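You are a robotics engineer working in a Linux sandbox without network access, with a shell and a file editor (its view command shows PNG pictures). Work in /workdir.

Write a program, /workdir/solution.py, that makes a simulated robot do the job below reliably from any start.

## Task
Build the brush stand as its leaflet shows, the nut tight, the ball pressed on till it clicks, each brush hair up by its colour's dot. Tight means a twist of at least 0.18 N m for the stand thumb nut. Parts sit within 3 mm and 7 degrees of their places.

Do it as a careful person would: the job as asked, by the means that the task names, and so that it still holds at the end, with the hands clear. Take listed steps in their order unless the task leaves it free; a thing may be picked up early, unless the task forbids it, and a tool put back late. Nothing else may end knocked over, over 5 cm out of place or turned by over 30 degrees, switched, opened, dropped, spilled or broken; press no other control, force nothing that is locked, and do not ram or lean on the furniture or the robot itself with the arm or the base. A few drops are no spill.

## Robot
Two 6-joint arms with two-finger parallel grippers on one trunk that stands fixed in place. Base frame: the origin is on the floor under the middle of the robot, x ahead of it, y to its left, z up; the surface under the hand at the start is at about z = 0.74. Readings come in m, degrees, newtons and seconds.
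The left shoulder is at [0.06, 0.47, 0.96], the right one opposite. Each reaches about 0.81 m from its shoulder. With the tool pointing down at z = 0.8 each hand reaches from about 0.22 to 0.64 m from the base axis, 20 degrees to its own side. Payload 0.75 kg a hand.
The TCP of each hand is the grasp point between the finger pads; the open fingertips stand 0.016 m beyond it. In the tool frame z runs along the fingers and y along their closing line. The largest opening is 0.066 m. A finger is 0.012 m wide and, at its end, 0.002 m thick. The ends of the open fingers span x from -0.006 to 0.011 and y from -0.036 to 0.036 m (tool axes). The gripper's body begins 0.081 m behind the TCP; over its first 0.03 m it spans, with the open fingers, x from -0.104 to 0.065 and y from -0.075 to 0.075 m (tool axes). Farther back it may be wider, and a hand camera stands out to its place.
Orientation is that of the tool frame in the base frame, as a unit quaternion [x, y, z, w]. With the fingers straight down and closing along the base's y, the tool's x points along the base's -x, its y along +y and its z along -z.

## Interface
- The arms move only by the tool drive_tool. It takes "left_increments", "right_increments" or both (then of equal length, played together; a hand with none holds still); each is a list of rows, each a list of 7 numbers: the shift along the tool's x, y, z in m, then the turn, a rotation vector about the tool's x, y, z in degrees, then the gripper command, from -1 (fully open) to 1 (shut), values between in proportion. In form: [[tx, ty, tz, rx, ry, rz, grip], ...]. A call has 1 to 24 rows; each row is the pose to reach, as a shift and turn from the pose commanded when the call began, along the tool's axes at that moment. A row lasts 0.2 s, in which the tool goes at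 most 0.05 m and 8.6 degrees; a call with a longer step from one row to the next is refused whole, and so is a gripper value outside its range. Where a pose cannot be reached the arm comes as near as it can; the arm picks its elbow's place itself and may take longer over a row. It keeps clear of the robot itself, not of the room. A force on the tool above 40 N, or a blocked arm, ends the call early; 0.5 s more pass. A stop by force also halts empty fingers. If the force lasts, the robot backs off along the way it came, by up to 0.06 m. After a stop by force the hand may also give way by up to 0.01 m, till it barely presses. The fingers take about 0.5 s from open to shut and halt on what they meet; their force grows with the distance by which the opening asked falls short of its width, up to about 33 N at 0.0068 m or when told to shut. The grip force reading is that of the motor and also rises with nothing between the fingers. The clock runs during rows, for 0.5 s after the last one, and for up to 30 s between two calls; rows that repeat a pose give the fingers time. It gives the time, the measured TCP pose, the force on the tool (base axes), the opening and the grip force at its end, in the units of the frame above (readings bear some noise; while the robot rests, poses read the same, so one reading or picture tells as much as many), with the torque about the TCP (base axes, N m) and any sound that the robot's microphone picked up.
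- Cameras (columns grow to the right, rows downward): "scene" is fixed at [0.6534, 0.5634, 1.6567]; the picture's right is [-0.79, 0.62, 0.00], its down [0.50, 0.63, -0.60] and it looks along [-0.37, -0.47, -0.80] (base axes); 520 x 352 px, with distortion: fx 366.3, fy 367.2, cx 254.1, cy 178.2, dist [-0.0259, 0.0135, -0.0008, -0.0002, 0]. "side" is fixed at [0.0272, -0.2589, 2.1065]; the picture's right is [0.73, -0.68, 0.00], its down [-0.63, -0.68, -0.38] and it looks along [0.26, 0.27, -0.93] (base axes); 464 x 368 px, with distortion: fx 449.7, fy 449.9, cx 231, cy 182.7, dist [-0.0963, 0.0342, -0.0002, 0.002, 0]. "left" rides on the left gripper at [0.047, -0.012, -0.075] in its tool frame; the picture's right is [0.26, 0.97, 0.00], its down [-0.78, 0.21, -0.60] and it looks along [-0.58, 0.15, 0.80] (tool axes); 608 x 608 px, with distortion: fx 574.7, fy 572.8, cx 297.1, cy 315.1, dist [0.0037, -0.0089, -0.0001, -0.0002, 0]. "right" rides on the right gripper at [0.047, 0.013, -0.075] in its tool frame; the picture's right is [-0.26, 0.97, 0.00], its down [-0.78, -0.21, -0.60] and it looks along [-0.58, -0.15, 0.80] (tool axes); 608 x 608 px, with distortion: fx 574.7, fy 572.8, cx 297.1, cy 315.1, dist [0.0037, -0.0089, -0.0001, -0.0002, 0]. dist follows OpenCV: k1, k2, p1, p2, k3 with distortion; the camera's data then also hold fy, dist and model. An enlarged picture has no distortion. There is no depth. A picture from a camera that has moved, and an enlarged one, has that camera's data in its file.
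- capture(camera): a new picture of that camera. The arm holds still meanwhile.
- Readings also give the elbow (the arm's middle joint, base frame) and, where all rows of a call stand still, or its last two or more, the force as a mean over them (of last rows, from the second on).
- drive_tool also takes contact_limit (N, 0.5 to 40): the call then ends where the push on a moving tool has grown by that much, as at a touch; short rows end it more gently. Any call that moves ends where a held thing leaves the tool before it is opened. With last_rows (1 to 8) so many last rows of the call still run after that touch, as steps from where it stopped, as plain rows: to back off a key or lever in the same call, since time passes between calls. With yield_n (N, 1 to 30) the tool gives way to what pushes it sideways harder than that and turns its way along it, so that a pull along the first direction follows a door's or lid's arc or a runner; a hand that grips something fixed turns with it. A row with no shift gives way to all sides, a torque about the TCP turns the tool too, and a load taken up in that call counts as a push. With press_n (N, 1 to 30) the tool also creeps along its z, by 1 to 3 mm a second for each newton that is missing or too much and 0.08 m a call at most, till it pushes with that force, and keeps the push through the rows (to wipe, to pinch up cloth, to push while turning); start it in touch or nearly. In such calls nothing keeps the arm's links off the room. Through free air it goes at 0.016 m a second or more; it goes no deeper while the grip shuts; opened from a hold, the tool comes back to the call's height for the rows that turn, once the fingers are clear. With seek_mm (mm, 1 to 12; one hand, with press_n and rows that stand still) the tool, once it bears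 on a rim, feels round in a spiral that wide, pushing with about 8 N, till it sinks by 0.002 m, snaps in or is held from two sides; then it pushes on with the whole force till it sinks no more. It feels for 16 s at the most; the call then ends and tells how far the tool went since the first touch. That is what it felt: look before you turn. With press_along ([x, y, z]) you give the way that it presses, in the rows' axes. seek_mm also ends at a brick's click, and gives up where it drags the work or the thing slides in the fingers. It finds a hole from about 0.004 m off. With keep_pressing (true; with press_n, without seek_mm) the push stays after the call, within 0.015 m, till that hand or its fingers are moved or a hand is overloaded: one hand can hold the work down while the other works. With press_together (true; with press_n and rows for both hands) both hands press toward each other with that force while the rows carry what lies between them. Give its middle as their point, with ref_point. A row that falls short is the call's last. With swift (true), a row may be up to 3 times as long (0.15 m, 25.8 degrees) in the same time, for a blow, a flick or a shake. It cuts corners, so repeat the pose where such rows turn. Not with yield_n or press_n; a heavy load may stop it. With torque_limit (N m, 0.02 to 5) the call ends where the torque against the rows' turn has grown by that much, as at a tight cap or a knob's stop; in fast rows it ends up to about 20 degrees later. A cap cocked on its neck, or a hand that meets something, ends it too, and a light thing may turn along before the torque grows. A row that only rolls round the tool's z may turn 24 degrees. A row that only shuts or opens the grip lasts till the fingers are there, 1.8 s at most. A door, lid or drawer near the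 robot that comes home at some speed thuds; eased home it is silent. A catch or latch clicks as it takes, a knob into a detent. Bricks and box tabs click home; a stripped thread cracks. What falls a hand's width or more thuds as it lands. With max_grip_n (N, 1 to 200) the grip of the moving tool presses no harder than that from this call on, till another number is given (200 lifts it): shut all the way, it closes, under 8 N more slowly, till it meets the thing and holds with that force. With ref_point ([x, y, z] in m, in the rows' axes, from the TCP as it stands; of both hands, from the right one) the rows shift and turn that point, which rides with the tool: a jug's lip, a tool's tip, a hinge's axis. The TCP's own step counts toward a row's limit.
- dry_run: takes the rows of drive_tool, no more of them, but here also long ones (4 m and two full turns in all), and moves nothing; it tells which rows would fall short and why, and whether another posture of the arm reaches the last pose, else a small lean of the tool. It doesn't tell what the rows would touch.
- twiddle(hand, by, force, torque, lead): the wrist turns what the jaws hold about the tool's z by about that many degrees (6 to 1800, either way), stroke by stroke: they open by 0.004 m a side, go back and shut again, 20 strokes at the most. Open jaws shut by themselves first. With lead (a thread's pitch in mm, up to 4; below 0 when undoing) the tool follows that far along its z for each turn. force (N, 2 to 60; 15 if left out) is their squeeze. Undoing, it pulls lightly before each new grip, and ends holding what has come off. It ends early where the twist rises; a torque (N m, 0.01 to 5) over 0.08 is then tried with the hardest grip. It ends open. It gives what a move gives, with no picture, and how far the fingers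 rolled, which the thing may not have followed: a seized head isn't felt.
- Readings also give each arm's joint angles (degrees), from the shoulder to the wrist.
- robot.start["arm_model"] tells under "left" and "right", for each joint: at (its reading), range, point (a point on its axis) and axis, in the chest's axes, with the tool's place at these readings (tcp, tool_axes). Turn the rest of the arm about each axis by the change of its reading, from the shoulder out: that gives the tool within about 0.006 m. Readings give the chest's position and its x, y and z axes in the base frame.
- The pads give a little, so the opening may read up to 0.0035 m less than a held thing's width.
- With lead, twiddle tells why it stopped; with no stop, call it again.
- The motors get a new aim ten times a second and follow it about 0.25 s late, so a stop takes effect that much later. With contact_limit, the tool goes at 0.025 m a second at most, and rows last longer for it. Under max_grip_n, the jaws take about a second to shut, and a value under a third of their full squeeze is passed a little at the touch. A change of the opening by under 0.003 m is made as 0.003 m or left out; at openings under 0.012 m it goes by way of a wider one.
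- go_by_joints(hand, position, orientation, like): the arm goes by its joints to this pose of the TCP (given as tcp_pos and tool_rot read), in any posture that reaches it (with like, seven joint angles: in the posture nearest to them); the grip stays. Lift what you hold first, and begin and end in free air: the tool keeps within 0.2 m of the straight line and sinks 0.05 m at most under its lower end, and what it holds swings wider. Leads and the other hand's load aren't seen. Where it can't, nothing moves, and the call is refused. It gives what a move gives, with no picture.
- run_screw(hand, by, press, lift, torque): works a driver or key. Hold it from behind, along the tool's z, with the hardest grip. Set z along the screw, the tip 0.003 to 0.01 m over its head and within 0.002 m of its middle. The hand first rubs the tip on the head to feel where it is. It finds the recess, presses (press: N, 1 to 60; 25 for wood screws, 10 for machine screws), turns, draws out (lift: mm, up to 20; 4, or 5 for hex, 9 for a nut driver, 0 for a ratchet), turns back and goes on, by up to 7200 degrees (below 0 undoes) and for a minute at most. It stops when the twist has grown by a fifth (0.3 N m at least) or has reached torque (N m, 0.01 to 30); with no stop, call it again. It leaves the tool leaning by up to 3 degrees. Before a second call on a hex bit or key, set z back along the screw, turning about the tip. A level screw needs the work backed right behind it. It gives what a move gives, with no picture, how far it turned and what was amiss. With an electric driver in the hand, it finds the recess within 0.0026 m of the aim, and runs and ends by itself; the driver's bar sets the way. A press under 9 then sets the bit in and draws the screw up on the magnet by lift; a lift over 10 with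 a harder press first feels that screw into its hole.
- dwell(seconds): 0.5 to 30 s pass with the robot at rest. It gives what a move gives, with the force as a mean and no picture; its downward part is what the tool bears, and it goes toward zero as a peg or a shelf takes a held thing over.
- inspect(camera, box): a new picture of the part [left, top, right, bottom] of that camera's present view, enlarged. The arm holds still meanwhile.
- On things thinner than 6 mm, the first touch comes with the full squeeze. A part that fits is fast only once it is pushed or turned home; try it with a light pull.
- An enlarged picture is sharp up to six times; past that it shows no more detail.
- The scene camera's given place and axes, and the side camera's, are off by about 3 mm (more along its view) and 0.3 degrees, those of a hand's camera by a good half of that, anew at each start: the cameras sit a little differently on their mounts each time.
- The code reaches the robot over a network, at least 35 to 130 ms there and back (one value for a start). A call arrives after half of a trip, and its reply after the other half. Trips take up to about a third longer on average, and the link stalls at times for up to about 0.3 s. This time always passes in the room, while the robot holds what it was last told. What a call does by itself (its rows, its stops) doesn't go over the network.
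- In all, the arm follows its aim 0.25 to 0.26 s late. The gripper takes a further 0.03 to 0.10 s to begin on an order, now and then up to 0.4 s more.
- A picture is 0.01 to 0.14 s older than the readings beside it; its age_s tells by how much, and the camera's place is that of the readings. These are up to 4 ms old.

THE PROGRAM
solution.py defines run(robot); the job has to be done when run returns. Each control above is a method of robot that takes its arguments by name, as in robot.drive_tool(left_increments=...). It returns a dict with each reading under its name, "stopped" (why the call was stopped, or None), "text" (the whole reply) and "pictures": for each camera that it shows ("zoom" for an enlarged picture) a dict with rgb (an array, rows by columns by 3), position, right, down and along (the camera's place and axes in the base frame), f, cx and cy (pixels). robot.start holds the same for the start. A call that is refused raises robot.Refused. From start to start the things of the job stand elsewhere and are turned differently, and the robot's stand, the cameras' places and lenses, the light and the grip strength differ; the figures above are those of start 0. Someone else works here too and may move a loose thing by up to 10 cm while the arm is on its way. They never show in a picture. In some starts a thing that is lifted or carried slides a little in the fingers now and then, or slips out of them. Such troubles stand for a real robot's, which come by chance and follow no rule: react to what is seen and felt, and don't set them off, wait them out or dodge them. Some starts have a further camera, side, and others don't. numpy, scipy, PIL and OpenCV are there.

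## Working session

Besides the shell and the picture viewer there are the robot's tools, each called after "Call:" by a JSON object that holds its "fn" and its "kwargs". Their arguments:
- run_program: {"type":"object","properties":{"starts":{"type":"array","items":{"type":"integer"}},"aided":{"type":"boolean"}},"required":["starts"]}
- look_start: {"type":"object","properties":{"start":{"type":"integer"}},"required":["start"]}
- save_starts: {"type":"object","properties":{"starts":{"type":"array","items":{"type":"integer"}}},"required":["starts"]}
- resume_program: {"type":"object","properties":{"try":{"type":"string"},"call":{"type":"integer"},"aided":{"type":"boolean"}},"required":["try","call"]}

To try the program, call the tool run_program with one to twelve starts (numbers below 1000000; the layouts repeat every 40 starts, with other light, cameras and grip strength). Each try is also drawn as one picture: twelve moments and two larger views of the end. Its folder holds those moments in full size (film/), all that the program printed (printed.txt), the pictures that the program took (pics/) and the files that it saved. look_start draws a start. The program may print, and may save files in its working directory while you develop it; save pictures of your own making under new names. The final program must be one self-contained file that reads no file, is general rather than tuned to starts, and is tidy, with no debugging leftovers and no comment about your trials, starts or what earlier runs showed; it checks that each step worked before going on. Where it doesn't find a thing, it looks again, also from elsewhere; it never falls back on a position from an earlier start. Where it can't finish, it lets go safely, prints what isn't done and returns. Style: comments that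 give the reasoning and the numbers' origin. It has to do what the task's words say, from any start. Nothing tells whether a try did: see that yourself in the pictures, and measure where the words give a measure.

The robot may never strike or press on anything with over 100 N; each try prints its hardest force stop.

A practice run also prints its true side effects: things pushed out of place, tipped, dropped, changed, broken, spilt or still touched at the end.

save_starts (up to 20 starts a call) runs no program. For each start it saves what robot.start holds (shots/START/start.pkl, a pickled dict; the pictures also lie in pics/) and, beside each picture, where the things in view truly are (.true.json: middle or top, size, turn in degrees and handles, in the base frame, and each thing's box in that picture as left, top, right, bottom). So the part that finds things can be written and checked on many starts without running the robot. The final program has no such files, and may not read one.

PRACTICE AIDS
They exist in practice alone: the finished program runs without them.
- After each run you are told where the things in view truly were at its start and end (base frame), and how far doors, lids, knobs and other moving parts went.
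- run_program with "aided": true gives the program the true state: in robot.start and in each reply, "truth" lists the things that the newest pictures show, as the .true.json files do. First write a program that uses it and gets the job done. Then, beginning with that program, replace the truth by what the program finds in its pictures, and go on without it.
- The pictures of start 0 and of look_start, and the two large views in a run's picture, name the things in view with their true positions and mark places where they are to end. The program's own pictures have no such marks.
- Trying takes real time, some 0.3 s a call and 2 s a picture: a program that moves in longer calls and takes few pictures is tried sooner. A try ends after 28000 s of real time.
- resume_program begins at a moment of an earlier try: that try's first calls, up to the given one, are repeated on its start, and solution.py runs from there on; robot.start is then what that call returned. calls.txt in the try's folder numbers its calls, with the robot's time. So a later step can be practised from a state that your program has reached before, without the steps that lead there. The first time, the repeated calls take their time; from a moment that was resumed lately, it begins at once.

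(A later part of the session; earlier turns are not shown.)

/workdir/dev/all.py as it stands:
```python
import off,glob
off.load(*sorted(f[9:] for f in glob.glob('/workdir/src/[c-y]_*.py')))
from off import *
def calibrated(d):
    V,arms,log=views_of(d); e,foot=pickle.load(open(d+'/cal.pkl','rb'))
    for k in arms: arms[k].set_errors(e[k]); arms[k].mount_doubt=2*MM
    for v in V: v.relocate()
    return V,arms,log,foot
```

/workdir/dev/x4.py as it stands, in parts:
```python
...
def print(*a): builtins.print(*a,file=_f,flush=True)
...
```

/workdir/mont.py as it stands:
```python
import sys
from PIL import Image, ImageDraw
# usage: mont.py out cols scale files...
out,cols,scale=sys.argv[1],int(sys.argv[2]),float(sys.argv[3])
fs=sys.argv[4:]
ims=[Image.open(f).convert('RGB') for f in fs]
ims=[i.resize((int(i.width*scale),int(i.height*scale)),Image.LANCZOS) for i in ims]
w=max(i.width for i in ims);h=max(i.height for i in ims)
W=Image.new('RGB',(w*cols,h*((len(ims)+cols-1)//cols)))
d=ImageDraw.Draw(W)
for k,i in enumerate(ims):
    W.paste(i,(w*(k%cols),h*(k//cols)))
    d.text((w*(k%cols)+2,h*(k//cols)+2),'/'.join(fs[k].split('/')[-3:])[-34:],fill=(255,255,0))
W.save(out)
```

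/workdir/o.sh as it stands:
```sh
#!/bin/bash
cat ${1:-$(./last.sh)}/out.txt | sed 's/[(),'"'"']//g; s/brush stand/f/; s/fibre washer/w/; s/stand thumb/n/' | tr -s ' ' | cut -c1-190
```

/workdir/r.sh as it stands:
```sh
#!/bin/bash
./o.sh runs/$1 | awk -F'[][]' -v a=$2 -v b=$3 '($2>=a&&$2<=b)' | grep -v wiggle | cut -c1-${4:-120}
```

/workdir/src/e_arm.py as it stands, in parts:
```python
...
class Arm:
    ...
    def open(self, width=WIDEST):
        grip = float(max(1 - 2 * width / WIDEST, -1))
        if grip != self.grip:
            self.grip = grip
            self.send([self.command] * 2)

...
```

```bash
cd /workdir && cat src/i_bench.py
```

```text
# ---------------------------------------------------------------------------
# The bench: what is where, and the looking that keeps this true
# ---------------------------------------------------------------------------

class Bench:
    def __init__(self, robot):
        self.robot = robot
        self.foot = Thing("foot", foot_shape(), close=True, paint="white")
        self.foot_doubtful = False
        self.stack, self.brushes = stack_parts(), brush_parts()
        self.parts = self.stack + self.brushes
        _, _, self.sockets, _, self.guide, _, self.nut, self.ball = self.stack
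        # Until the bench has been seen, all the room up to a standing brush's hair counts as taken.
        self.fixtures = [Thing("unknown", Block((1.0, 1.6, 0.2)), pose(position=(0.65, 0, TABLE + 0.105)))]
        self.board = None
        self.arms = left, right = [Arm(robot, side, self.obstacles) for side in ("left", "right")]
        left.other, right.other = right, left
        self.chance = np.random.default_rng(0)

    def others(self, *but):
        return [thing for thing in (self.foot, *self.fixtures, *self.parts) if thing.frame is not None and thing not in but]

    def obstacles(self):
        """All that stands in the arms' way. A brush that isn't surely elsewhere may be in any empty hole of the racks."""
        things = self.others(*(arm.load for arm in self.arms))
        missing = [brush for brush in self.brushes if not brush.taken and (brush.frame is None or brush.doubtful and brush.axis[2] < 0.9)]
        if missing and self.board is not None:
            things += [Thing("unseen brush", missing[0].shape, pose(position=hole)) for hole in rack_holes(self.board)
                       if not any(thing.slender and norm((thing.frame[:3, 3] - hole)[:2]) < 0.02 for thing in self.others())]
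        return things

    def stand(self):
        return [self.foot] + [part for part in self.stack if part.fitted]

    def place_of(self, part):
        """Where a part belongs. A brush follows the holes, for the discs have some play on the post."""
        seat = self.foot.frame @ part.seat
        if not (part.slender and self.guide.fitted):
            return seat
        low, high = (min((apply(disc.frame, station(k, HOLE_RING, 3 * MM)) for k in range(8)),
                         key=lambda hole: norm(hole - seat[:3, 3])) for disc in (self.sockets, self.guide))
        return pose(None, (*(low + high)[:2] / 2, seat[2, 3]))

    def centre(self, part):
        """The post centres a part better than a picture can tell. Its turn stays as measured, and a nut's or ball's height."""
        place = self.place_of(part)[:3, 3]
        if part in (self.nut, self.ball):
            place[2] = part.frame[2, 3]
        part.frame, part.close = pose(about_z(heading(part.frame[:, 0])), place), True

    def nearer_arm(self, point):
        """The arm nearer to a point, with its fingers out of the picture and the other arm out of its way."""
        arm = min(self.arms, key=lambda arm: norm(arm.shoulder - point))
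        arm.other.park()
        arm.open()
        return arm

    # -- the survey

    def overlook(self, arm, target):
        """A picture of a place from high above, as steep as the arm can reach."""
        arm.open()
        for tilt in range(-15, 50, 10):
            joints = arm.reach(arm.looking(target, 0.42, heading(target - arm.shoulder), tilt * DEG))
            if joints is not None and gap(arm.balls(joints), arm.surroundings()) > 10 * MM:
                arm.travel(joints)
                break
        return arm.look()

    def sweep(self, arm, shift=0 * Z):
        """Overlapping pictures of an arm's half of the bench."""
        rows = (0.02, 0.18, 0.34) if arm.side == "left" else (-0.08, -0.22, -0.36)
        views = [self.overlook(arm, self.foot.frame[:3, 3] + shift * (1, arm.sign, 0) + (x, y, 0))
                 for k, y in enumerate(rows) for x in (-0.21, -0.05, 0.11)[::(-1) ** k]]
        arm.park()
        return views

    def circle_foot(self, arm):
        """Pictures of the foot from postures as unlike each other as can be had."""
        target, things, options = apply(self.foot.frame, 40 * MM * Z), arm.surroundings(), []
        for distance, azimuth, tilt, roll in self.chance.uniform((0.22, -50, 0, -60), (0.42, 50, 50, 60), (600, 4)):
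            azimuth = heading(target - arm.shoulder) + azimuth * DEG
            joints = arm.reach(arm.looking(target, distance, azimuth, tilt * DEG, roll * DEG, row=-0.1))
            if joints is not None and gap(arm.balls(joints), things) > 20 * MM:
                options.append((distance, joints))
        if not options:
            raise Trouble(f"the {arm.side} arm can't get a view of the foot")
        options = np.array([joints for _, joints in sorted(options, key=first)[:60]])
        weights, chosen, views = (3, 3, 2, 1, 1, 1), [arm.joints], []
        for _ in range(8):
            chosen.append(options[cdist(options * weights, np.multiply(chosen, weights)).min(1).argmax()])
        for joints in sorted(chosen[1:], key=lambda joints: joints[3]):
            arm.travel(joints)
            views.append(arm.look())
        return views

    def survey(self):
        """Calibrate both arms on the foot, whose dots make a good target, and find everything else."""
        views, sightings = [], []

        def take_in(new):
            views.extend(new)
            sightings.extend(Sighting(view, fit) for view in new if (fit := find_foot(self.foot.shape, view)))
            if sightings:
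                self.foot.frame, _ = calibrate(self.arms, sightings)

        for arm in self.arms:
            arm.set_errors(0 * arm.errors)
            arm.park()
        for y, x in itertools.product((0, 0.25, -0.2), (0.5, 0.3)):
            if not sightings:
                take_in([self.overlook(self.arms[0], np.array([x, y, MAT]) + self.chance.uniform(-0.03, 0.03, 3))])
        if not sightings:
            raise Trouble("the foot is not to be seen")
        for arm in self.arms:
            take_in(self.circle_foot(arm))
            take_in(self.sweep(arm))
        # A sound sighting misfits by 2 to 5 standard deviations. A few worse ones
        # are bad fits; more of them mean that the foot was moved meanwhile.
        for _ in range(5):
            self.foot.frame, misfits = calibrate(self.arms, sightings)
            if misfits.max() < 8:
                break
            del sightings[misfits.argmax()]
        if misfits.max() > 20 or any(sum(sighting.view.arm is arm for sighting in sightings) < 5 for arm in self.arms):
            raise Trouble("the views of the foot don't agree")
        # The foot stands 3 cm beyond the board's middle, unless it has been moved.
        board = self.foot.frame @ pose(position=-0.03 * X)
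        for view in views:
            view.arm.mount_doubt = 1.5 * MM
            view.relocate()
        self.find_fixtures(views, board)
        self.find(self.parts, views)

    def find_fixtures(self, views, board):
        for view in views:
            view.balance(board)
        self.board = find_board(views, board)
        self.fixtures = [*furniture(), *board_fixtures(self.board), find_leaflet(views, self.board)]

    # -- finding things again

    def find(self, parts, views, sides=(0.54, 1.2)):
        """Look for parts on and round the board: the large ones first, for they may hide the small."""
        for view in views:
            view.balance(self.board)
        cells = apply(self.board, 0.03 * X) + grid(sides, CELL)
        holes = np.array([*rack_holes(self.board), *(self.place_of(brush)[:3, 3] for brush in self.brushes if self.guide.fitted)])
        for kind in ((True, False), (False, True), (False, False)):
            find_parts([part for part in parts if (part.keyed, part.slender) == kind], views, cells, holes, self.others())

    def take_stock(self):
        """Find all loose parts anew, each time from somewhat other places. Those not seen keep their last place."""
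        self.arms[1].park()
        shift = self.chance.uniform((-0.07, -0.06, 0), (0.07, 0.08, 0))
        views = [view for arm in self.arms for view in self.sweep(arm, shift)]
        before = {part: part.frame for part in self.parts if not part.fitted}
        for part in before:
            part.frame = None
        self.find_fixtures(views, self.board)
        self.find(list(before), views, (0.62, 1.5))
        for part, frame in before.items():
            if part.frame is None:
                part.frame, part.doubtful = frame, True

    def views_round(self, points, radius, screens):
        """Three enlarged pictures of a place, from low down, across its length and from directions unlike each other."""
        def wish(direction):
            return (2 * abs(direction[2] + 0.55) + 40 * abs(direction @ (points[-1] - points[0]))
                    + 4 * max((direction @ unit(middle - view.eye) for view in views), default=0))

        middle, views = np.mean(points, axis=0), []
        arm = self.nearer_arm(middle)
        for _ in range(3):
            arm.travel(vantage(arm, points, screens, wish))
            views.append(arm.look_closely(middle, radius))
            views[-1].balance(self.board)
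        return views

    def confirm(self, part):
        """Look closely where a part is believed to be. If it is there, take its exact pose; else forget its place."""
        others = self.others(part)
        for _ in range(2):
            believed = part.middle
            views = self.views_round(apply(part.frame, np.outer((0.5, 1.5), part.shape.middle)), part.shape.size + 18 * MM, others)
            part.frame = examine(part, part.frame, views, others)
            if likeness(part, part.frame, views, others) < 0.4:
                part.frame = None
                return False
            # Farther off than this, it may have been cut by a picture's edge.
            if norm(part.middle - believed) < 10 * MM:
                break
        return True

    def guesses(self, part):
        """Where to look for a part: where it was last, at its place, round about, and then anywhere on the bench."""
        if part.frame is not None:
            part.last_seen = part.middle
            yield part.frame
            if norm((part.last_seen - self.place_of(part)[:3, 3])[:2]) < 10 * MM:
                yield shifted(self.place_of(part), part.drop * Z)
        earlier = part.guesses
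        if part.last_seen is not None:
            arm = self.nearer_arm(spot := np.array([*part.last_seen[:2], MAT]))
            self.find([part], [self.overlook(arm, target) for target in circle(spot, 0.11, 5)[0]])
        yield from part.guesses[:4] + earlier
        self.take_stock()
        yield from part.guesses

    def locate(self, part):
        tried = []
        for guess in self.guesses(part):
            middle, part.frame = apply(guess, part.shape.middle), None
            if all(norm(middle - other) > 10 * MM for other in tried):
                tried.append(middle)
                part.frame = guess
                if self.confirm(part):
                    part.guesses = []
                    return
        raise Trouble(f"the {part.name} is not to be seen")

    def move_stand(self, frame):
        """Take the foot to be in this pose, level on the board, and all that is on it to have gone along."""
        back, self.foot.frame = inverse(self.foot.frame), pose(about_z(heading(frame[:, 0])), (*frame[:2, 3], MAT))
        for part in self.parts:
            if part.fitted:
                part.frame = self.foot.frame @ back @ part.frame

    def fit_disc(self, disc, views, doubt):
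        """A fit of a disc on the post; its square hole lets it turn by 4 degrees either way."""
        return max((Fit(disc.shape, disc.frame @ pose(about_z(angle * DEG)), views, [doubt, doubt, 0.3 * MM, 1e-4, 1e-4, 4 * DEG],
                        self.others(disc), reach=10) for angle in (0, -4, 4, -8, 8)), key=lambda fit: fit.hits)

    def locate_stand(self):
        """Find the foot again, with all that is on it, and see how the discs with the holes are turned."""
        arm = self.nearer_arm(self.foot.middle)
        for target in circle(self.foot.middle, 0.06, 5)[0]:
            if fit := find_foot(Group(self.stand()), self.overlook(arm, target)):
                self.move_stand(fit.frame)
                break
        loose = self.others(self.foot, *(part for part in self.parts if part.fitted))
        views = self.views_round([apply(self.foot.frame, 55 * MM * Z)], 0.1, loose)
        fit = Fit(self.foot.shape, self.foot.frame, views, [3 * MM] * 3 + [1e-4, 1e-4, 3 * DEG], self.others(self.foot),
                  pivot=0 * Z, reach=14)
        if fit.support < 0.45:
            raise Trouble("the stand is not to be seen")
        self.move_stand(fit.frame)
        self.foot_doubtful = False
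        for disc in (self.sockets, self.guide):
            if disc.fitted:
                disc.frame = self.fit_disc(disc, views, 0.5 * MM).frame
                self.centre(disc)

    # -- measuring from close by

    def measure(self, part, views, reach, doubt=(3 * MM, 3 * MM, 1.5 * MM)):
        """Refine the pose of a part at rest that is within reach of where it is believed to be."""
        if in_rack(part, part.frame):
            floor = MAT + RACK_STEP * (part.frame[2, 3] > MAT + 0.6 * RACK_STEP)
            part.frame = shifted(part.frame, (floor - part.frame[2, 3]) * Z)
        others, lean = self.others(part), (2 if part.keyed else 0.3) * DEG
        slips = [(aligned(part, part.frame, view, reach, others) - part.frame)[:3, 3] for view in views]
        doubt, axes = [*doubt, lean, lean, 5 * DEG], None
        if part.slender:
            # One camera sees only a short piece of it, which tells little of its lean or its place along itself.
            lean = (0.05 if views[0].arm is views[-1].arm else 2) * DEG
            doubt, axes = [2 * MM, 2 * MM, 0.3 * MM, lean, lean, lean], part.frame[:3, :3]
        fit = max((Fit(part.shape, part.frame, views, doubt, others, axes=axes, reach=10, slips=slips)
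                   for slips in (0, slips)), key=lambda fit: fit.hits)
        # Where nothing is, grain and chance edges give a support of up to a third.
        if fit.support < 0.42:
            raise Trouble(f"the {part.name} is not where it should be")
        part.frame = fit.frame

    def stand_shift(self, view):
        """How far from its known place a view shows the stand, which is the error left in that view's pose."""
        stand = self.stand()
        fit = Fit(Group(stand), self.foot.frame, [view], [0.5 * MM] * 3 + [1e-4] * 3, self.others(*stand), reach=10)
        shift = (fit.frame - self.foot.frame)[:3, 3]
        if fit.count > 100 and (fit.support < 0.35 or norm(shift[:2]) > 3 * MM):
            self.foot_doubtful = True
            raise Trouble("the stand has moved")
        return shift * (fit.hits > 60)

    def hole_shift(self, view, hole):
        """How far from where it is expected a view shows a hole of the racks."""
        shape, guess, others = rack_hole_shape(), pose(position=hole), [brush for brush in self.brushes if brush.frame is not None]
        fit = Fit(shape, match(shape, guess, view, 6 * MM, others, Z)[1], [view], [2 * MM, 2 * MM, *[1e-5] * 4], others, reach=3)
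        return (fit.frame - guess)[:3, 3] * (fit.support > 0.42)

    def at_stand(self, frame):
        return norm((frame - self.foot.frame)[:2, 3]) < 0.05

    def as_seen(self, part, goal, view):
        """A part's goal, shifted to where a view shows the stand or the rack that it is at."""
        if in_rack(part, goal):
            return shifted(goal, self.hole_shift(view, (*goal[:2, 3], MAT)))
        return shifted(goal, self.stand_shift(view)) if self.at_stand(goal) else goal

    def watch(self, arm, views):
        """Measure how the load sits in the hand; it may have slid or swivelled between the pads."""
        part, tool, others = arm.load, arm.tool, self.others(arm.load)
        pinch = apply(inverse(arm.in_hand), (FINGER_MIDDLE, 0, FINGER_TIP - PINCH))
        axes, doubt = tool[:3, :3], [1 * MM, 0.5 * MM, 1 * MM, 0.7 * DEG, 3 * DEG, 2 * DEG]
        if part.slender:
            # If it were free to, a fit would slide along the handle's taper to suit a blurred width.
            axes, doubt = axes @ swing(Z, arm.in_hand[:3, 2] * (1, 0, 1)), [1 * MM, 0.5 * MM, 0.3 * MM, 1 * DEG, 3 * DEG, 1 * DEG]

        def fit_from(guess):
            return Fit(part.shape, guess, views, doubt, others, axes=axes, pivot=pinch, reach=10)

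        def search(guesses):
            guesses = [aligned(part, guess, views[-1], 8 * MM, others) for guess in guesses]
            if part.slender:
                guesses = [tool @ between_pads(inverse(tool) @ guess) for guess in guesses]
            return max(map(fit_from, guesses), key=lambda fit: fit.hits)

        fit = fit_from(tool @ arm.in_hand)
        if fit.support < 0.75:
            # Each step swings the part's far end by about 3 mm. One outline of the ball can't tell its swing.
            at_pinch, step = tool @ arm.in_hand @ pose(position=pinch), 3 * MM / part.shape.size * tool[:3, 1]
            swung = search(nudged(at_pinch, np.r_[0 * Z, k * step]) @ pose(position=-pinch)
                           for k in ([0] if part.shape.smooth else range(-6, 7)))
            fit = swung if swung.hits > 1.15 * fit.hits else fit
        if fit.support < 0.42 and part.keyed:
            # Only a dish or disc has edges enough to tell how far it has sunk away from the camera.
            fit = search(shifted(tool @ arm.in_hand, -depth * MM * Z) for depth in (3, 6, 9, 12))
        if fit.support < 0.42 or not arm.holds(part):
            raise Trouble(f"the {part.name} has slipped")
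        part.frame, arm.in_hand = fit.frame, inverse(tool) @ fit.frame
```

```bash
cd /workdir && ./r.sh 048_start144 325 540 200
```

```text
[327] home_in 2 [ 0.3 -0.1 0.9]
[328] watch 0.96/54 [ 0.1 0.1 -0.2] [ 0.1 0. -0.2] err [-0.3 -0.1 -0.0] lean 0/T0
[328] stand 0.66/241 [-0.1 -0.2 0.3]
[332] lower True 4 calls -0.7 [-0.4 -0.1]
[335] measure 0.87/55 err [-1.0 0.5 1.3] lean 0/T0 h 0.8
[335] DONE fit washer
[343] confirm thumb nut True 0.78 err [-0.4 0.9 0.5] lean 0/T0 cpu 3
[343] PLAN thumb nut left slant 18 strain 0.0 0.0 crowd 0.0 0.0 cpu 0
[346] measure 0.93/136 err [-0.7 0.9 0.5] lean 0/T0 h -121.5
[349] measure 0.94/276 err [-0.9 1.0 0.6] lean 0/T0 h -121.4
[352] picked 24.8 [23.5]
[353] STOPPED drive_tool stopped in row 4 left hand: the held thing left the tool; the commanded pose is now the measured one
[353] TROUBLE in travel : stopped in row 4 left hand: the held thing left the tool; the commanded pose is now the measured one []
[357] DONE recover
[366] confirm thumb nut True 0.74 err [2.8 0.6 -2.6] lean 42/T138 cpu 3
[366] PLAN thumb nut left slant 20 shallow strain 0.2 0.0 crowd 2.5 0.0 HALT [ 0.318 -0.003] lean 0 cpu 12
[369] measure 0.86/136 err [2.3 0.4 -2.8] lean 42/T138 h -117.0
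[372] measure 0.86/276 err [2.4 0.3 -2.8] lean 43/T138 h -117.0
[376] picked 24.8 [23.1]
[378] watch 0.81/79 [-0.2 -0.1 0.1] [-0.1 -0.4 0.5] err [-1.6 0.9 -4.0] lean 0/T179
[382] home_in 2 [-0.3 0.2 -0.5]
[383] watch 0.84/79 [-0.2 0.1 -0.2] [-0. 0. 0.1] err [-0.9 1.5 -3.2] lean 0/T180
[384] lower True 1 calls -2.3 [-150.5 -59.5]
[387] measure 0.87/136 err [-1.6 1.6 -2.9] lean 0/T180 h -124.9
[396] confirm thumb nut True 0.71 err [-0.7 0.9 -3.6] lean 0/T180 cpu 3
[396] PLAN thumb nut right slant 20 shallow floor 5 strain 0.0 0.0 crowd 0.0 0.0 HALT [ 0.318 -0.003] lean 0 cpu 15
[399] measure 0.89/135 err [-0.7 0.8 -3.7] lean 0/T180 h -125.7
[402] measure 0.88/275 err [-0.7 0.6 -3.6] lean 1/T180 h -125.6
[406] picked 24.8 [23.2]
[408] watch 0.82/81 [-0. 0.1 0.1] [ 0.1 -0.2 -0.4] err [-0.2 0.3 -3.7] lean 1/T180
[412] home_in 2 [ 0.1 -1.5 -0.8]
[413] watch 0.78/81 [ 0.1 -0.1 0.1] [-0. 0. -0.] err [-0.4 0.2 -3.3] lean 0/T179
[414] lower True 1 calls -3.7 [-150.2 -58. ]
[417] measure 0.87/135 err [-0.8 0.3 -3.5] lean 0/T180 h -125.5
[425] confirm thumb nut True 0.70 err [-0.7 0.5 -3.6] lean 0/T180 cpu 3
[425] PLAN thumb nut right slant 20 shallow floor 5 strain 0.0 0.0 crowd 0.0 0.0 HALT [ 0.318 -0.003] lean 0 cpu 14
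[428] measure 0.88/135 err [-0.7 0.5 -3.5] lean 0/T180 h -125.5
[431] measure 0.88/274 err [-0.8 0.5 -3.7] lean 0/T180 h -125.7
[435] picked 24.8 [23.1]
[437] watch 0.78/82 [-0.2 0.6 -0. ] [ 0.2 -0.2 -0.4] err [-0.8 1.3 -4.0] lean 1/T179
[439] home_in 1 [ 0.5 1.2 -0.7]
[440] watch 0.77/82 [ 0.3 -0.1 -0.1] [-0.1 0.1 0.2] err [-0.9 0.3 -3.2] lean 0/T180
[441] lower True 1 calls -2.4 [-150.9 -61. ]
[444] measure 0.87/135 err [-0.5 0.2 -3.0] lean 0/T180 h -125.0
[452] confirm thumb nut True 0.70 err [-0.2 0.5 -3.6] lean 0/T180 cpu 2
[452] PLAN thumb nut right slant 20 shallow floor 5 strain 0.0 0.0 crowd 0.0 0.0 HALT [ 0.318 -0.003] lean 0 cpu 14
[455] measure 0.88/135 err [-0.4 0.4 -3.6] lean 0/T180 h -125.6
[458] measure 0.89/275 err [-0.5 0.4 -3.6] lean 0/T180 h -125.6
[462] picked 24.8 [22.5]
[464] watch 0.79/80 [-0.2 0.3 0.2] [ 0.1 -0.6 -0.2] err [-0.7 0.7 -3.4] lean 1/T179
[468] home_in 2 [-0. -0.5 -0.5]
[469] watch 0.82/80 [0. 0.1 0.1] [-0. 0.1 -0. ] err [-0.3 0.3 -3.6] lean 0/T179
[470] lower True 1 calls -3.3 [-150.5 -58.6]
[473] measure 0.88/135 err [-1.0 0.3 -3.4] lean 0/T180 h -125.4
[481] confirm thumb nut True 0.71 err [-0.8 0.5 -3.6] lean 0/T180 cpu 3
[481] PLAN thumb nut right slant 20 shallow floor 5 strain 0.0 0.0 crowd 0.0 0.0 HALT [ 0.318 -0.003] lean 0 cpu 15
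[484] measure 0.89/135 err [-0.7 0.6 -3.5] lean 0/T180 h -125.5
[487] measure 0.87/275 err [-0.8 0.5 -3.6] lean 0/T180 h -125.6
[491] picked 24.8 [23.2]
[493] watch 0.78/81 [0. 0.4 0.1] [ 0.2 -0.1 -0.4] err [-0.4 0.7 -3.7] lean 1/T180
[499] home_in 3 [ 0.2 -0.8 0.6]
[500] watch 0.80/81 [-0.1 -0.1 -0.2] [-0. 0. -0.] err [-0.4 0.5 -3.4] lean 0/T180
[501] lower True 1 calls -2.9 [-150.6 -59. ]
[504] measure 0.86/135 err [-0.4 0.2 -3.3] lean 0/T180 h -125.3
[512] confirm thumb nut True 0.71 err [-0.1 0.4 -3.5] lean 0/T180 cpu 3
[512] PLAN thumb nut right slant 20 shallow floor 5 strain 0.0 0.0 crowd 0.0 0.0 HALT [ 0.318 -0.003] lean 0 cpu 14
[515] measure 0.86/135 err [-0.1 0.4 -3.6] lean 0/T180 h -125.6
[518] measure 0.87/274 err [-0.1 0.4 -3.5] lean 0/T180 h -125.5
[522] picked 24.8 [22.7]
[524] watch 0.81/79 [-0.2 0.6 0.2] [ 0.2 -0.1 -0.5] err [-0.4 0.7 -3.8] lean 1/T179
[528] home_in 2 [-0.7 -0.6 0.1]
[529] watch 0.83/79 [ 0. -0.1 -0. ] [ 0.1 0. -0.2] err [-0.5 0.2 -3.0] lean 0/T179
[530] lower True 1 calls -2.1 [-149.3 -58.9]
[533] measure 0.88/135 err [-1.0 -0.1 -2.9] lean 0/T180 h -124.9
[533] TROUBLE in fit : the thumb nut does not get to its place [0.88 0.88]
[535] DONE recover
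```

```bash
cd /workdir && ls runs/048_start144 | grep -E "dbg_0?(343|346|366|369|372|378|396|399)" ; cat src/g_finding.py | sed -n 150,388p
```

```text
dbg_0343_confirm.jpg
dbg_0346_measure.jpg
dbg_0366_confirm.jpg
dbg_0369_measure.jpg
dbg_0372_measure.jpg
dbg_0378_watch.jpg
dbg_0396_confirm.jpg
dbg_0399_measure.jpg
        if isinstance(one.shape, Turned) and not isinstance(other.shape, Slab):
            distances = other.shape.distance(apply(inverse(other.frame) @ one.frame, one.shape.skin))
            if (one.paint == other.paint and np.median(distances) < 3 * MM
                    or distances.min() < -5 * MM and not (a.slender or b.slender)):
                return True
    return False


def clearest(views, points, others):
    """The views in the order of how fully and from how near they show these points."""
    return sorted(views, key=lambda view: norm(view.eye - points[0]) - view.sees(points, others).mean())


def centred(shape, rotation, middle):
    return pose(rotation, middle - rotation @ shape.middle)


def resting(shape, rotation, spot):
    """The pose of a shape so turned that lies with its middle over this spot."""
    frame = centred(shape, rotation, spot)
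    return shifted(frame, (spot[2] - apply(frame, shape.skin)[:, 2].min()) * Z)


def rest_turns(part, step):
    """The ways in which a part may be turned when at rest."""
    for lean in part.rests:
        span = 90 if part.keyed else 1 if lean % math.pi == 0 else 180 if part.reversible and lean > 1 else 360
        for azimuth in range(0, span, step):
            yield about_z(azimuth * DEG) @ about_y(lean)


def likeness(part, frame, views, others):
    """How well a pose explains the views that show it, by paint and by edges: from 0 to about 1."""
    scores = []
    for view in clearest(views, apply(frame, part.coat[::len(part.coat) // 20]), others)[:8]:
        hull = cv2.convexHull(np.float32(view.pixels(apply(frame, part.coat))), returnPoints=False)[:, 0]
        rim = around(part.coat[hull], 60)[0]
        core = rim * Z if part.slender else part.shape.middle
        seen = view.sees(apply(frame, core + 0.7 * (rim - core)), others)
        if seen.mean() > (0.25 if part.slender else 0.6):
            inner, outer, outside = (view.painted(part.paint, view.pixels(apply(frame, core + share * (rim - core))))
                                     [seen].mean() for share in (0.5, 0.8, 1.8 if part.slender else 1.3))
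            edges = 2 * match(part.shape, frame, view, 2 * MM, others)[0]
            scores.append(edges * (0.3 + 0.35 * (inner + outer)) * (1 - 0.5 * outside))
    # Nothing hangs in the air, nor does one half of a leaning brush. From afar, heights are good to about 5 mm.
    skin, along = apply(frame, part.shape.skin), part.shape.skin[:, 2]
    heights = (skin - ground(skin, others))[:, 2]
    halves = (along < 0.11, along > 0.08) if part.slender and frame[2, 2] < 0.9 else [...]
    aloft = max(max(heights[half].min() for half in halves) - 5 * MM, 0)
    return sum(scores) / (len(scores) + 0.4) / (1 + aloft / (5 * MM))


def aligned(part, frame, view, reach, others):
    """A guess slid to match one view: along the ground or, if that is seen edge on, across the line of sight."""
    steep = unit(apply(frame, part.shape.middle) - view.eye)[2] < -0.3 and not part.slender
    shift = (match(part.shape, frame, view, reach, others, Z if steep else None)[1] - frame)[:3, 3]
    # A brush's sides tell nothing about a shift along it.
    return shifted(frame, shift - part.slender * (shift @ frame[:3, 2]) * frame[:3, 2])


def matched(shape, guess, views, reach, others):
    """How well a guess can be slid to match each view by itself, in all, and the shift that each takes."""
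    scores, frames = zip(*(match(shape, guess, view, reach, others) for view in views))
    return sum(scores), [(frame - guess)[:3, 3] for frame in frames]


def find_compact(part, views, cells, others):
    """Guesses of a part's pose on these cells of the ground: where its paint shows, its outline is tried."""
    def tries(spot, view, step):
        return sorted((match(shape, resting(shape, rotation, spot), view, 0.8 * shape.size, others, Z)
                       for rotation in rest_turns(part, 360 if shape.smooth else step)), key=first, reverse=True)

    shape, spots = part.shape, []
    shares = votes(views, part.paint, cells + shape.middle) * (cells[..., 0] > TABLE_EDGE)
    shares[taken_up(cells, [thing for thing in others if thing.paint == part.paint])] *= 0.3
    # A patch counts for less where its paint goes on all round it.
    size = 2 * round(0.7 * shape.radius / CELL) + 1
    density = cv2.blur(shares, (size, size)) - 0.7 * cv2.blur(shares, (3 * size, 3 * size))
    # The discs and the dish are coloured like the table and the leaflet, so for them paint tells less.
    while (best := density.max()) > 0.15 and len(spots) < (120 if part.keyed else 30):
        row, column = divmod(int(density.argmax()), density.shape[1])
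        cv2.circle(density, (column, row), round(shape.size / CELL), 0, -1)
        spot = cells[row, column]
        clear = clearest(views, circle(spot + shape.middle, 1.5 * shape.radius, 8)[0], others)
        spots.append((tries(spot, clear[0], 45)[0][0] * (best + (1 if part.keyed else 0.2)), spot, clear))
    for _, spot, clear in sorted(spots, key=first, reverse=True)[:6]:
        for _, guess in tries(spot, clear[0], 15)[:2]:
            yield Fit(shape, guess, [view for view in clear if view.arm is clear[0].arm][:3],
                      [6 * MM] * 3 + [8 * DEG] * 3, others).frame


def streak_ends(paint, views):
    """Pairs of points between which a rod of this paint may run.

    A streak in a view spans a plane, which cuts the ground or another such plane in a line.
    """
    streaks = []
    for view in views:
        for outline in cv2.findContours(view.painted(paint) * view.free, cv2.RETR_LIST, cv2.CHAIN_APPROX_SIMPLE)[0]:
            centre, (width, length), angle = cv2.minAreaRect(outline)
            if width > length:
                width, length, angle = length, width, angle + 90
            if length > max(25, 2.5 * width) and width > 4:
                ends = view.rays(centre + np.outer((-0.5, 0.5), length * level((angle + 90) * DEG)[:2]))
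                streaks.append([view.eye, unit(np.cross(*ends)), *ends])
    streaks = np.reshape(streaks, (-1, 4, 3))
    eyes, normals, rays = streaks[:, 0], streaks[:, 1], streaks[:, 2:]
    a, b = np.nonzero(abs(normals @ normals.T) < 0.97)
    ranges = ((eyes[b] - eyes[a]) * normals[b]).sum(1)[:, None] / ((rays[a] * normals[b, None]).sum(2) + 1e-9)
    ends = (eyes[a, None] + ranges[..., None] * rays[a])[((0.05 < ranges) & (ranges < 0.8)).all(1)]
    ends = np.vstack([ends, *(eyes[:, None] + rays * (floor + 5 * MM - eyes[:, None, 2:]) / np.minimum(rays[..., 2:], -1e-3)
                              for floor in (TABLE, MAT))])
    return np.vstack([ends, ends[:, ::-1]])


def slid_along(part, frame, views, others):
    """A brush's pose on the same line, slid and perhaps turned end for end.

    The handle has to cover the paint, and the ferrule what goes on from there unlike the plain ground.
    """
    along, handle = np.arange(-100, 240) * MM, part.coat[:, 2].max()
    painted, striped = np.zeros((2, len(along)))
    for view in views:
        points = apply(aligned(part, frame, view, 4 * MM, others), np.outer(along, Z))
        aside = np.cross(frame[:3, 2], unit(points - view.eye))
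        strip = view.pixels(points + np.multiply.outer(np.arange(-7, 8) * MM, unit(aside)))
        weights = view.sees(points, others) * (aside ** 2).sum(1)
        painted += weights * (view.painted(part.paint, strip[6:9]).mean(0) - 0.4)
        striped += weights * (np.minimum(view.colours(strip).std(0).mean(1) / 25, 1) - 0.5)

    def score(way):
        heights = way[1] * (along - way[0])
        return painted @ ((0 <= heights) & (heights < handle)) + 0.5 * striped @ ((handle <= heights) & (heights < 0.18)) - abs(way[0])

    tip, sense = max(itertools.product(along, (1, -1)), key=score)
    return frame @ pose(np.diag([sense, 1, sense]), tip * Z)


def find_slender(part, views, holes, others):
    """Guesses of a brush's pose: standing in one of the holes, or with its ferrule at the end of a streak."""
    length = part.coat[:, 2].max()
    ends = np.vstack([holes[:, None] + (0 * Z, length * Z), streak_ends(part.paint, views)])
    axes = unit(ends[:, 1] - ends[:, 0])
    tips = ends[:, 1] - length * axes
    points = tips[:, None] + np.linspace(0.25, 0.97, 10)[:, None] * length * axes[:, None]
    scores = np.zeros(len(tips))
    for view in views:
        aside = 9 * MM * unit(np.cross(axes[:, None], points - view.eye))
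        on, left, right = (view.painted(part.paint, view.pixels(points + sense * aside)) for sense in (0, -1, 1))
        scores += (view.shows(view.pixels(points)) * np.where(on, ~(left | right), -0.2)).sum(1)
    scores[(points[..., 2].min(1) < TABLE - 5 * MM) | (taken_up(points, others).mean(1) > 0.5)] = 0
    for among in (len(holes), None, None, None):
        if scores[best := scores[:among].argmax()] > 0:
            scores[np.linalg.norm(points - points[best], axis=2).max(1) < 8 * MM] = 0
            clear = clearest(views, points[best], others)[:8]
            axis, tip = slid_along(part, pose(swing(Z, axes[best]), tips[best]), clear, others)[:3, 2:].T
            misses = np.linalg.norm(np.cross(holes - tip, axis), axis=1)
            if abs(axis[2]) > 0.98 and misses.min() < 10 * MM:
                axis = axis * np.sign(axis[2])
                tip = tip + axis * ((holes[misses.argmin()] - tip) @ axis)
            yield Fit(part.shape, pose(swing(Z, axis), tip), clear, [2 * MM] * 3 + [2 * DEG] * 3, others, reach=4).frame


def find_parts(parts, views, cells, holes, others):
    """Give those of the parts that the views show their poses: the surest first, and no two in one place.

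    Each also gets all its fair guesses, best first, to be looked at closely.
    """
    cells, candidates = ground(cells, others), []
    for part in parts:
        frames = find_slender(part, views, holes, others) if part.slender else find_compact(part, views, cells, others)
        # Level edges and seams can pass for a lying brush, but hardly anything for a standing one.
        candidates += [(likeness(part, frame, views, others) * (0.6 if part.slender and frame[2, 2] < 0.9 else 1), part, frame)
                       for frame in frames]
        part.guesses = []
    for score, part, frame in sorted(candidates, key=first, reverse=True):
        found = Thing(part.name, part.shape, frame, paint=part.paint)
        known = [thing for thing in (*others, *parts) if thing.frame is not None and thing is not part]
        if score > 0.2 and not any(clash(found, thing) for thing in known):
            part.guesses.append(frame)
            if score > 0.4 and part.frame is None:
                part.frame, part.doubtful = frame, not (part.slender and frame[2, 2] > 0.99)


def find_hole(shape, middle, views, others):
    """The ball's turn as told by its hole, a dark spot in a lighter ring; None if no view shows that."""
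    turns = np.array([about_z(azimuth) @ about_y(lean) for lean in np.arange(0, 181, 4) * DEG
                      for azimuth in np.linspace(0, 2 * math.pi, 1 + int(90 * math.sin(lean)), endpoint=False)])
    face = np.array([circle(1.2 * MM * Z, 1.8 * MM, 12)[0], circle(0 * Z, 5.6 * MM, 12)[0]]) - shape.middle
    contrast = np.zeros(len(turns))
    for view, slip in zip(views, matched(shape, pose(position=middle - shape.middle), views, 14 * MM, others)[1]):
        points = middle + slip + np.einsum("nij,rkj->rnki", turns, face)
        spot, ring = view.colours(view.pixels(points)).sum(-1)
        facing = (turns[..., 2] * unit(points[0, :, 0] - view.eye)).sum(1) * view.sees(points[0, :, 0], others)
        # The hole is under half as bright as the face round it, while shading alone takes off up to a fifth.
        contrast += np.clip(3 * facing - 0.3, 0, 1) * (0.8 - spot.mean(1) / (np.percentile(ring, 20, axis=1) + 1))
    return turns[contrast.argmax()] if contrast.max() > 0.2 else None


def examine(part, guess, views, others):
    """A part's pose from enlarged views of where it is guessed to be. Every way of resting is tried."""
    def fitted(frame, slips, lean):
        return Fit(shape, frame, views, [10 * MM] * 3 + [lean, lean, 5 * DEG], others, reach=7, slips=slips)

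    def leaning(frame, reach=14 * MM):
        return fitted(frame, matched(shape, frame, views, reach, others)[1], 10 * DEG)

    def merit(fit):
        return fit.hits - 0.4 * fit.count - fit.slip ** 2

    def brush_fit(frame):
        for _ in range(2):
            # One that stands upright is at the bottom of its hole.
            frame = frame if frame[2, 2] > 0.98 else slid_along(part, frame, views, others)
            fit = fitted(frame, [(aligned(part, frame, view, 12 * MM, others) - frame)[:3, 3] for view in views], 5 * DEG)
            frame = fit.frame
        return fit

    shape = part.shape
    if part.slender:
        fits = [brush_fit(guess)]
        if fits[0].support < 0.8 and in_rack(part, guess):
            fits += [brush_fit(pose(turn(7 * DEG * level(k * 60 * DEG)), (*guess[:2, 3], MAT + RACK_STEP))) for k in range(6)]
        return max(fits, key=merit).frame
    middle = apply(guess, shape.middle)
    if shape.smooth and (rotation := find_hole(shape, middle, views, others)) is not None:
        best = leaning(centred(shape, rotation, middle))
    else:
        frames = [centred(shape, rotation, middle) for rotation in rest_turns(part, 15)]
        tries = sorted(((*matched(shape, frame, views, 14 * MM, others), frame) for frame in frames), key=first, reverse=True)
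        best = max((fitted(frame, slips, 1e-4) for _, slips, frame in tries[:16]), key=merit)
        # It may also lean on something. A ring of eight holes leaves such a disc's turn unsure by 45 degrees.
        odd = max(leaning(best.frame), leaning(guess), key=merit)
        odd = max(odd, leaning(odd.frame @ pose(about_z(45 * DEG)), 3 * MM), key=merit)
        best = odd if merit(odd) > merit(best) + 0.15 * best.count else best
    seated = resting(shape, best.frame[:3, :3], ground(apply(best.frame, shape.middle), others))
    return seated if abs(seated - best.frame)[2, 3] < 2.5 * MM else best.frame
```

```bash
cd /workdir && cat dev/full.py; cat rp.py 2>/dev/null || cat dev/rp.py
```

```text
def main(robot):
    job=Job(robot); job.build(); say('UNDONE',job.undone()); print(len(job.undone()),'undone')
"""offline replay: R=Replay('033_start54'); job,args=R.at('find',170); R.view(call)"""
from all import *
import off
exec('def state'+open('/workdir/dev/t_dbg.py').read().split('def state')[1].split('def restore')[0],off.__dict__); set_state=off.set_state
class Replay:
    def __init__(s,run):
        S,s.log=shots('/workdir/runs/'+run); s.S={x['call']:x for x in S}; s.job=Job(Fake(s.log))
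        s.notes=[l[1] for l in s.log if l[0]=='note' and 'state' in l[1]]
    def view(s,c):
        x=s.S[c]; A=s.job.arms[x['cam']=='right']; keep=dict(A.__dict__); A.read(x['read']); v=View(dict(x['pic'],rgb=rgb(x)),A); A.__dict__.update(keep); v.call=c; v.truth=x['truth']; return v
    def load(s,k):
        set_state(s.job,k['state']); N={p.name:p for p in s.job.parts}; N.update({a.side:a for a in s.job.arms})
        return s.job,[[s.view(c) for c in a] if isinstance(a,list) else N.get(a) for a in k['args']]
    def at(s,name,n): return s.load([k for k in s.notes if k['name']==name and k['state']['n']<=n][-1])
    def views(s,a,b): return [s.view(c) for c in s.S if a<=c<=b]
```

```bash
cd /workdir && python mont.py /tmp/m.png 1 0.7 runs/048_start144/dbg_0343_confirm.jpg runs/048_start144/dbg_0366_confirm.jpg runs/048_start144/dbg_0396_confirm.jpg; python -c "
from PIL import Image; print(Image.open('/tmp/m.png').size)"; sed -n 1,150p src/g_finding.py
```

```text
(425, 1275)
# ---------------------------------------------------------------------------
# Finding things
# ---------------------------------------------------------------------------

CELL = 2.5 * MM


def find_dots(view):
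    """The coloured dots that show on white ground: (place on the foot, pixel)."""
    least = view.rgb.min(2)
    ground = cv2.morphologyEx(least, cv2.MORPH_CLOSE, np.ones((51, 51)))
    spots = ((least < 0.68 * ground) & (view.free > 0)).astype(np.uint8)
    dots = []
    for outline in cv2.findContours(spots, cv2.RETR_LIST, cv2.CHAIN_APPROX_NONE)[0]:
        if len(outline) < 16:
            continue
        centre, sides, _ = cv2.fitEllipse(outline)
        size = max(sides) / view.scale(view.at_height(centre, MAT + 14 * MM))
        if not 9 * MM < size < 18 * MM or cv2.contourArea(outline) < 0.92 * math.pi * sides[0] * sides[1] / 4:
            continue
        white = np.median(view.colours(centre + 1.4 * (outline[:, 0] - centre)), axis=0)
        hue, saturation, _ = hsv(255 * view.colours(np.array(centre)) / np.maximum(white, 1))
        if hsv(white)[1] < 0.42:
            index = 1 if saturation < 0.25 else min(range(2, 8), key=lambda k: abs(wrap(hue - PAINTS[COLOURS[k]][0], 360)))
            dots.append((station(index, 65 * MM, 14 * MM), centre))
    return dots


def find_foot(shape, view):
    """A fit of the foot in one view, begun from its dots; or None."""
    dots = find_dots(view)
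    if len(dots) < 4:
        return None
    places, pixels = (np.array(column) for column in zip(*dots))
    seen = view.at_height(pixels, MAT + 14 * MM)
    guesses = []
    for a, b in itertools.combinations(range(len(dots)), 2):
        rotation = about_z(heading(seen[a] - seen[b]) - heading(places[a] - places[b]))
        frame = pose(rotation, (seen[a] + seen[b] - rotation @ (places[a] + places[b])) / 2)
        guesses.append((frame, np.linalg.norm(apply(frame, places) - seen, axis=1) < 14 * MM))
    frame, good = max(guesses, key=lambda guess: guess[1].sum())
    if good.sum() < 4:
        return None
    doubt = np.array([0.03] * 3 + [3 * DEG] * 3)

    def misfit(step):
        return np.r_[(view.pixels(apply(nudged(frame, step * doubt), places[good])) - pixels[good]).ravel(), step]

    fit = Fit(shape, nudged(frame, least_squares(misfit, np.zeros(6)).x * doubt), [view], doubt, pivot=0 * Z, reach=4)
    return fit if fit.support > 0.55 else None


class Sighting:
    """The foot as one picture shows it, for calibrating that picture's arm."""

    def __init__(self, view, fit):
        self.view, self.frame = view, fit.frame
        self.from_camera = inverse(view.frame) @ fit.frame
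        lever = np.eye(6)
        lever[:3, 3:] = np.cross(np.eye(3), fit.frame[:3, 3] - view.eye).T
        # Readings are steady to 0.1 mm and about a milliradian.
        noise = lever @ np.diag([0.12 * MM] * 3 + [0.0007] * 3) ** 2 @ lever.T
        self.weight = np.linalg.inv(np.linalg.cholesky(fit.covariance + noise))

    def misfit(self, foot):
        arm = self.view.arm
        seen = arm.corrected(self.view.reported, self.view.joints) @ arm.true_mount @ self.from_camera
        return self.weight @ difference(seen, foot)


def calibrate(arms, sightings):
    """Set the arms' errors so that all sightings agree on one level foot: (its pose, each one's misfit)."""
    def foot(values):
        return pose(about_z(values[2]), (values[0], values[1], MAT))

    def misfit(values):
        for arm, errors in zip(arms, values[3:].reshape(len(arms), -1)):
            arm.set_errors(errors * ERROR_SIZES)
        return np.concatenate([values[3:]] + [sighting.misfit(foot(values)) for sighting in sightings])

    last = sightings[-1].frame
    guess = np.concatenate([last[:2, 3], [heading(last[:, 0])]] + [arm.errors / ERROR_SIZES for arm in arms])
    values = least_squares(misfit, guess, method="lm", xtol=1e-4).x
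    return foot(values), np.linalg.norm(misfit(values)[len(values) - 3:].reshape(-1, 6), axis=1)


def votes(views, paint, points):
    """In what share of the views that show them these points have that paint."""
    shown, painted = np.zeros((2, *points.shape[:-1]), np.float32)
    for view in views:
        pixels = view.pixels(points)
        shown += (here := view.shows(pixels))
        painted[here] += view.painted(paint, pixels[here])
    return painted / (shown + 0.3)


def find_patch(views, paint, cells, pattern, yaws):
    """The level pose in which a pattern (weights for points about its origin) best matches the paint."""
    shares, patch = votes(views, paint, cells), grid((0.7, 1.0), CELL)
    found = []
    for yaw in yaws:
        scores = cv2.filter2D(shares, -1, np.float32(pattern(patch @ about_z(yaw))), borderType=cv2.BORDER_CONSTANT)
        found.append((scores.max(), pose(about_z(yaw), cells.reshape(-1, 3)[scores.argmax()])))
    return max(found, key=first)[1]


def find_board(views, guess):
    """The middle of the board's top: a grey rectangle with wood all round it."""
    def pattern(points):
        beyond = (abs(points[..., :2]) - np.divide(BOARD_SIDES, 2)).max(-1)
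        return np.clip(-beyond / CELL, -1, 1) * (abs(beyond) < 0.02)

    return find_patch(views, "grey", guess[:3, 3] + grid((0.6, 1.1), CELL), pattern,
                      heading(guess[:, 0]) + np.arange(-20, 20, 0.5) * DEG)


def find_leaflet(views, board):
    """The leaflet's face, from its lower edge: the line behind the board where the table turns white."""
    def pattern(points):
        beyond = np.maximum(-points[..., 0], abs(points[..., 1]) - LEAFLET_SIDES[1] / 2)
        return np.clip(-beyond / CELL, -1, 1) * (abs(beyond) < 0.02) * (points[..., 0] < 0.03)

    cells = apply(board, (0.31, 0, TABLE - MAT)) + grid((0.3, 1.1), CELL)
    edge = find_patch(views, "white", cells, pattern, np.arange(-40, 40) * DEG)
    return Thing("leaflet", Block((*LEAFLET_SIDES, 0.02)),
                 edge @ pose(about_y(LEAFLET_LEAN - math.pi / 2)) @ pose(position=(LEAFLET_SIDES[0] / 2, 0, -0.01)))


def ground(points, things):
    """These points, dropped onto whatever level thing is under them."""
    heights = [thing.frame[2, 3] + thing.shape.top(apply(inverse(thing.frame), points))
               for thing in things if thing.axis[2] > 0.99]
    return points + (np.max(heights, axis=0, initial=TABLE) - points[..., 2])[..., None] * Z


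def taken_up(points, things):
    """Which points lie in or within 2 mm of one of the things."""
    near = np.zeros(points.shape[:-1], bool)
    for thing in things:
        near |= thing.shape.distance(apply(inverse(thing.frame), points)) < 2 * MM
    return near


def clash(a, b):
    """Whether two things can't both be where they are: one lies mostly in the other, or reaches 5 mm into it.

    A brush may do the latter, for the shapes lack the holes that it stands in.
    """
    for one, other in ((a, b), (b, a)):
        if isinstance(one.shape, Turned) and not isinstance(other.shape, Slab):
```

View /tmp/m.png

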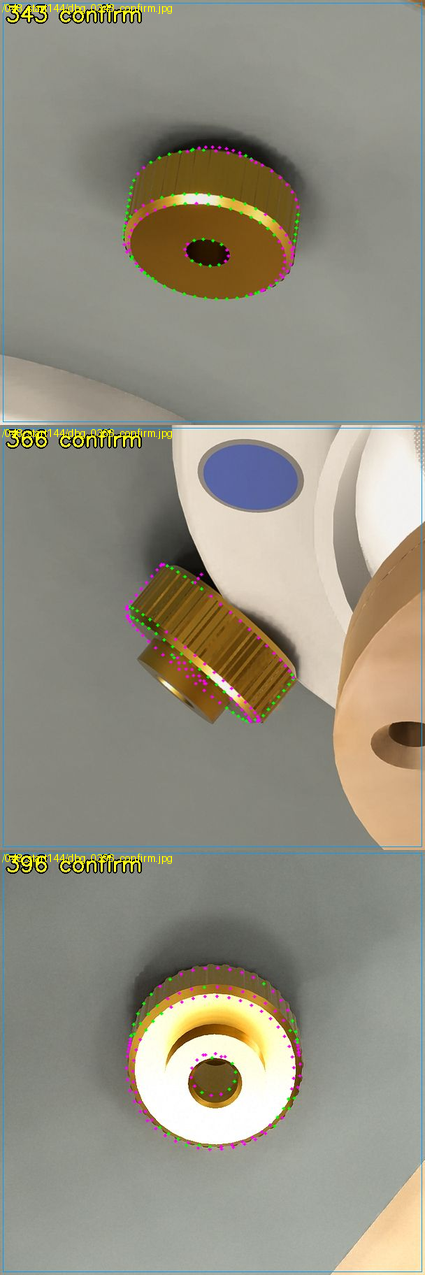

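```bash
cd /workdir && for d in runs/04[3-8]_*; do grep -B8 "STOPPED.*left the tool" $d/out.txt | grep -E "PLAN|STOPPED" | cut -c1-70 | tr '\n' '|' | sed "s#^#$d #" | cut -c1-420; echo; done | grep -v '^$'
```

```text
runs/044_start94 [459] PLAN thumb nut left slant 35   strain 0.3 0.0 crowd 0.0 0.2  cpu|[469] STOPPED drive_tool stopped in row 6 (left hand): the held thing |
runs/045_start86 [117] PLAN drip dish left slant 50   strain 0.4 0.4 crowd 0.0 0.0  cpu|[130] STOPPED drive_tool stopped in row 5 (left hand): the held thing |
runs/045_start94 [190] PLAN socket disc left slant 40   strain 0.3 0.1 crowd 0.0 0.0  c|[201] STOPPED drive_tool stopped in row 5 (left hand): the held thing |
runs/046_start124 [209] PLAN socket disc left slant 32   strain 0.3 0.0 crowd 0.0 0.3  c|[221] STOPPED drive_tool stopped in row 7 (left hand): the held thing |[236] PLAN socket disc left slant 32   strain 0.3 0.0 crowd 0.0 0.3  c|[249] STOPPED drive_tool stopped in row 11 (left hand): the held thing|
runs/046_start127 [267] PLAN socket disc left slant 40   strain 0.0 0.1 crowd 0.0 0.0  c|[276] STOPPED drive_tool stopped in row 5 (left hand): the held thing |
runs/046_start128 [373] PLAN thumb nut left slant 18   strain 0.2 0.0 crowd 0.0 0.0  cpu|[385] STOPPED drive_tool stopped in row 5 (left hand): the held thing |
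runs/047_start167 [347] PLAN guide disc left slant 35   strain 0.3 0.0 crowd 0.0 0.1  cp|[357] STOPPED drive_tool stopped in row 7 (left hand): the held thing |
runs/048_start137 [378] PLAN thumb nut right slant 18   strain 0.0 0.0 crowd 0.0 0.1  cp|[388] STOPPED drive_tool stopped in row 8 (right hand): the held thing|[967] PLAN thumb nut left slant 10 shallow floor 5 strain 0.0 0.0 crow|[977] STOPPED drive_tool stopped in row 6 (left hand): the held thing |
runs/048_start139 [414] PLAN thumb nut left slant 26   strain 0.1 0.0 crowd 0.0 0.0  cpu|[427] STOPPED drive_tool stopped in row 6 (left hand): the held thing |[670] PLAN thumb nut right slant 20 shallow floor 5 strain 0.0 0.0 cro|[680] STOPPED drive_tool stopped in row 5 (right hand): the held thing|
runs/048_start144 [343] PLAN thumb nut left slant 18   strain 0.0 0.0 crowd 0.0 0.0  cpu|[353] STOPPED drive_tool stopped in row 4 (left hand): the held thing |[961] PLAN thumb nut right slant 20 shallow floor 5 strain 0.0 0.0 cro|[971] STOPPED drive_tool stopped in row 7 (right hand): the held thing|[1082] PLAN thumb nut left slant 20 shallow floor 5 strain 0.0 0.0 cro|[1095] STOPPED drive_tool stopped in row 5 (lef
```

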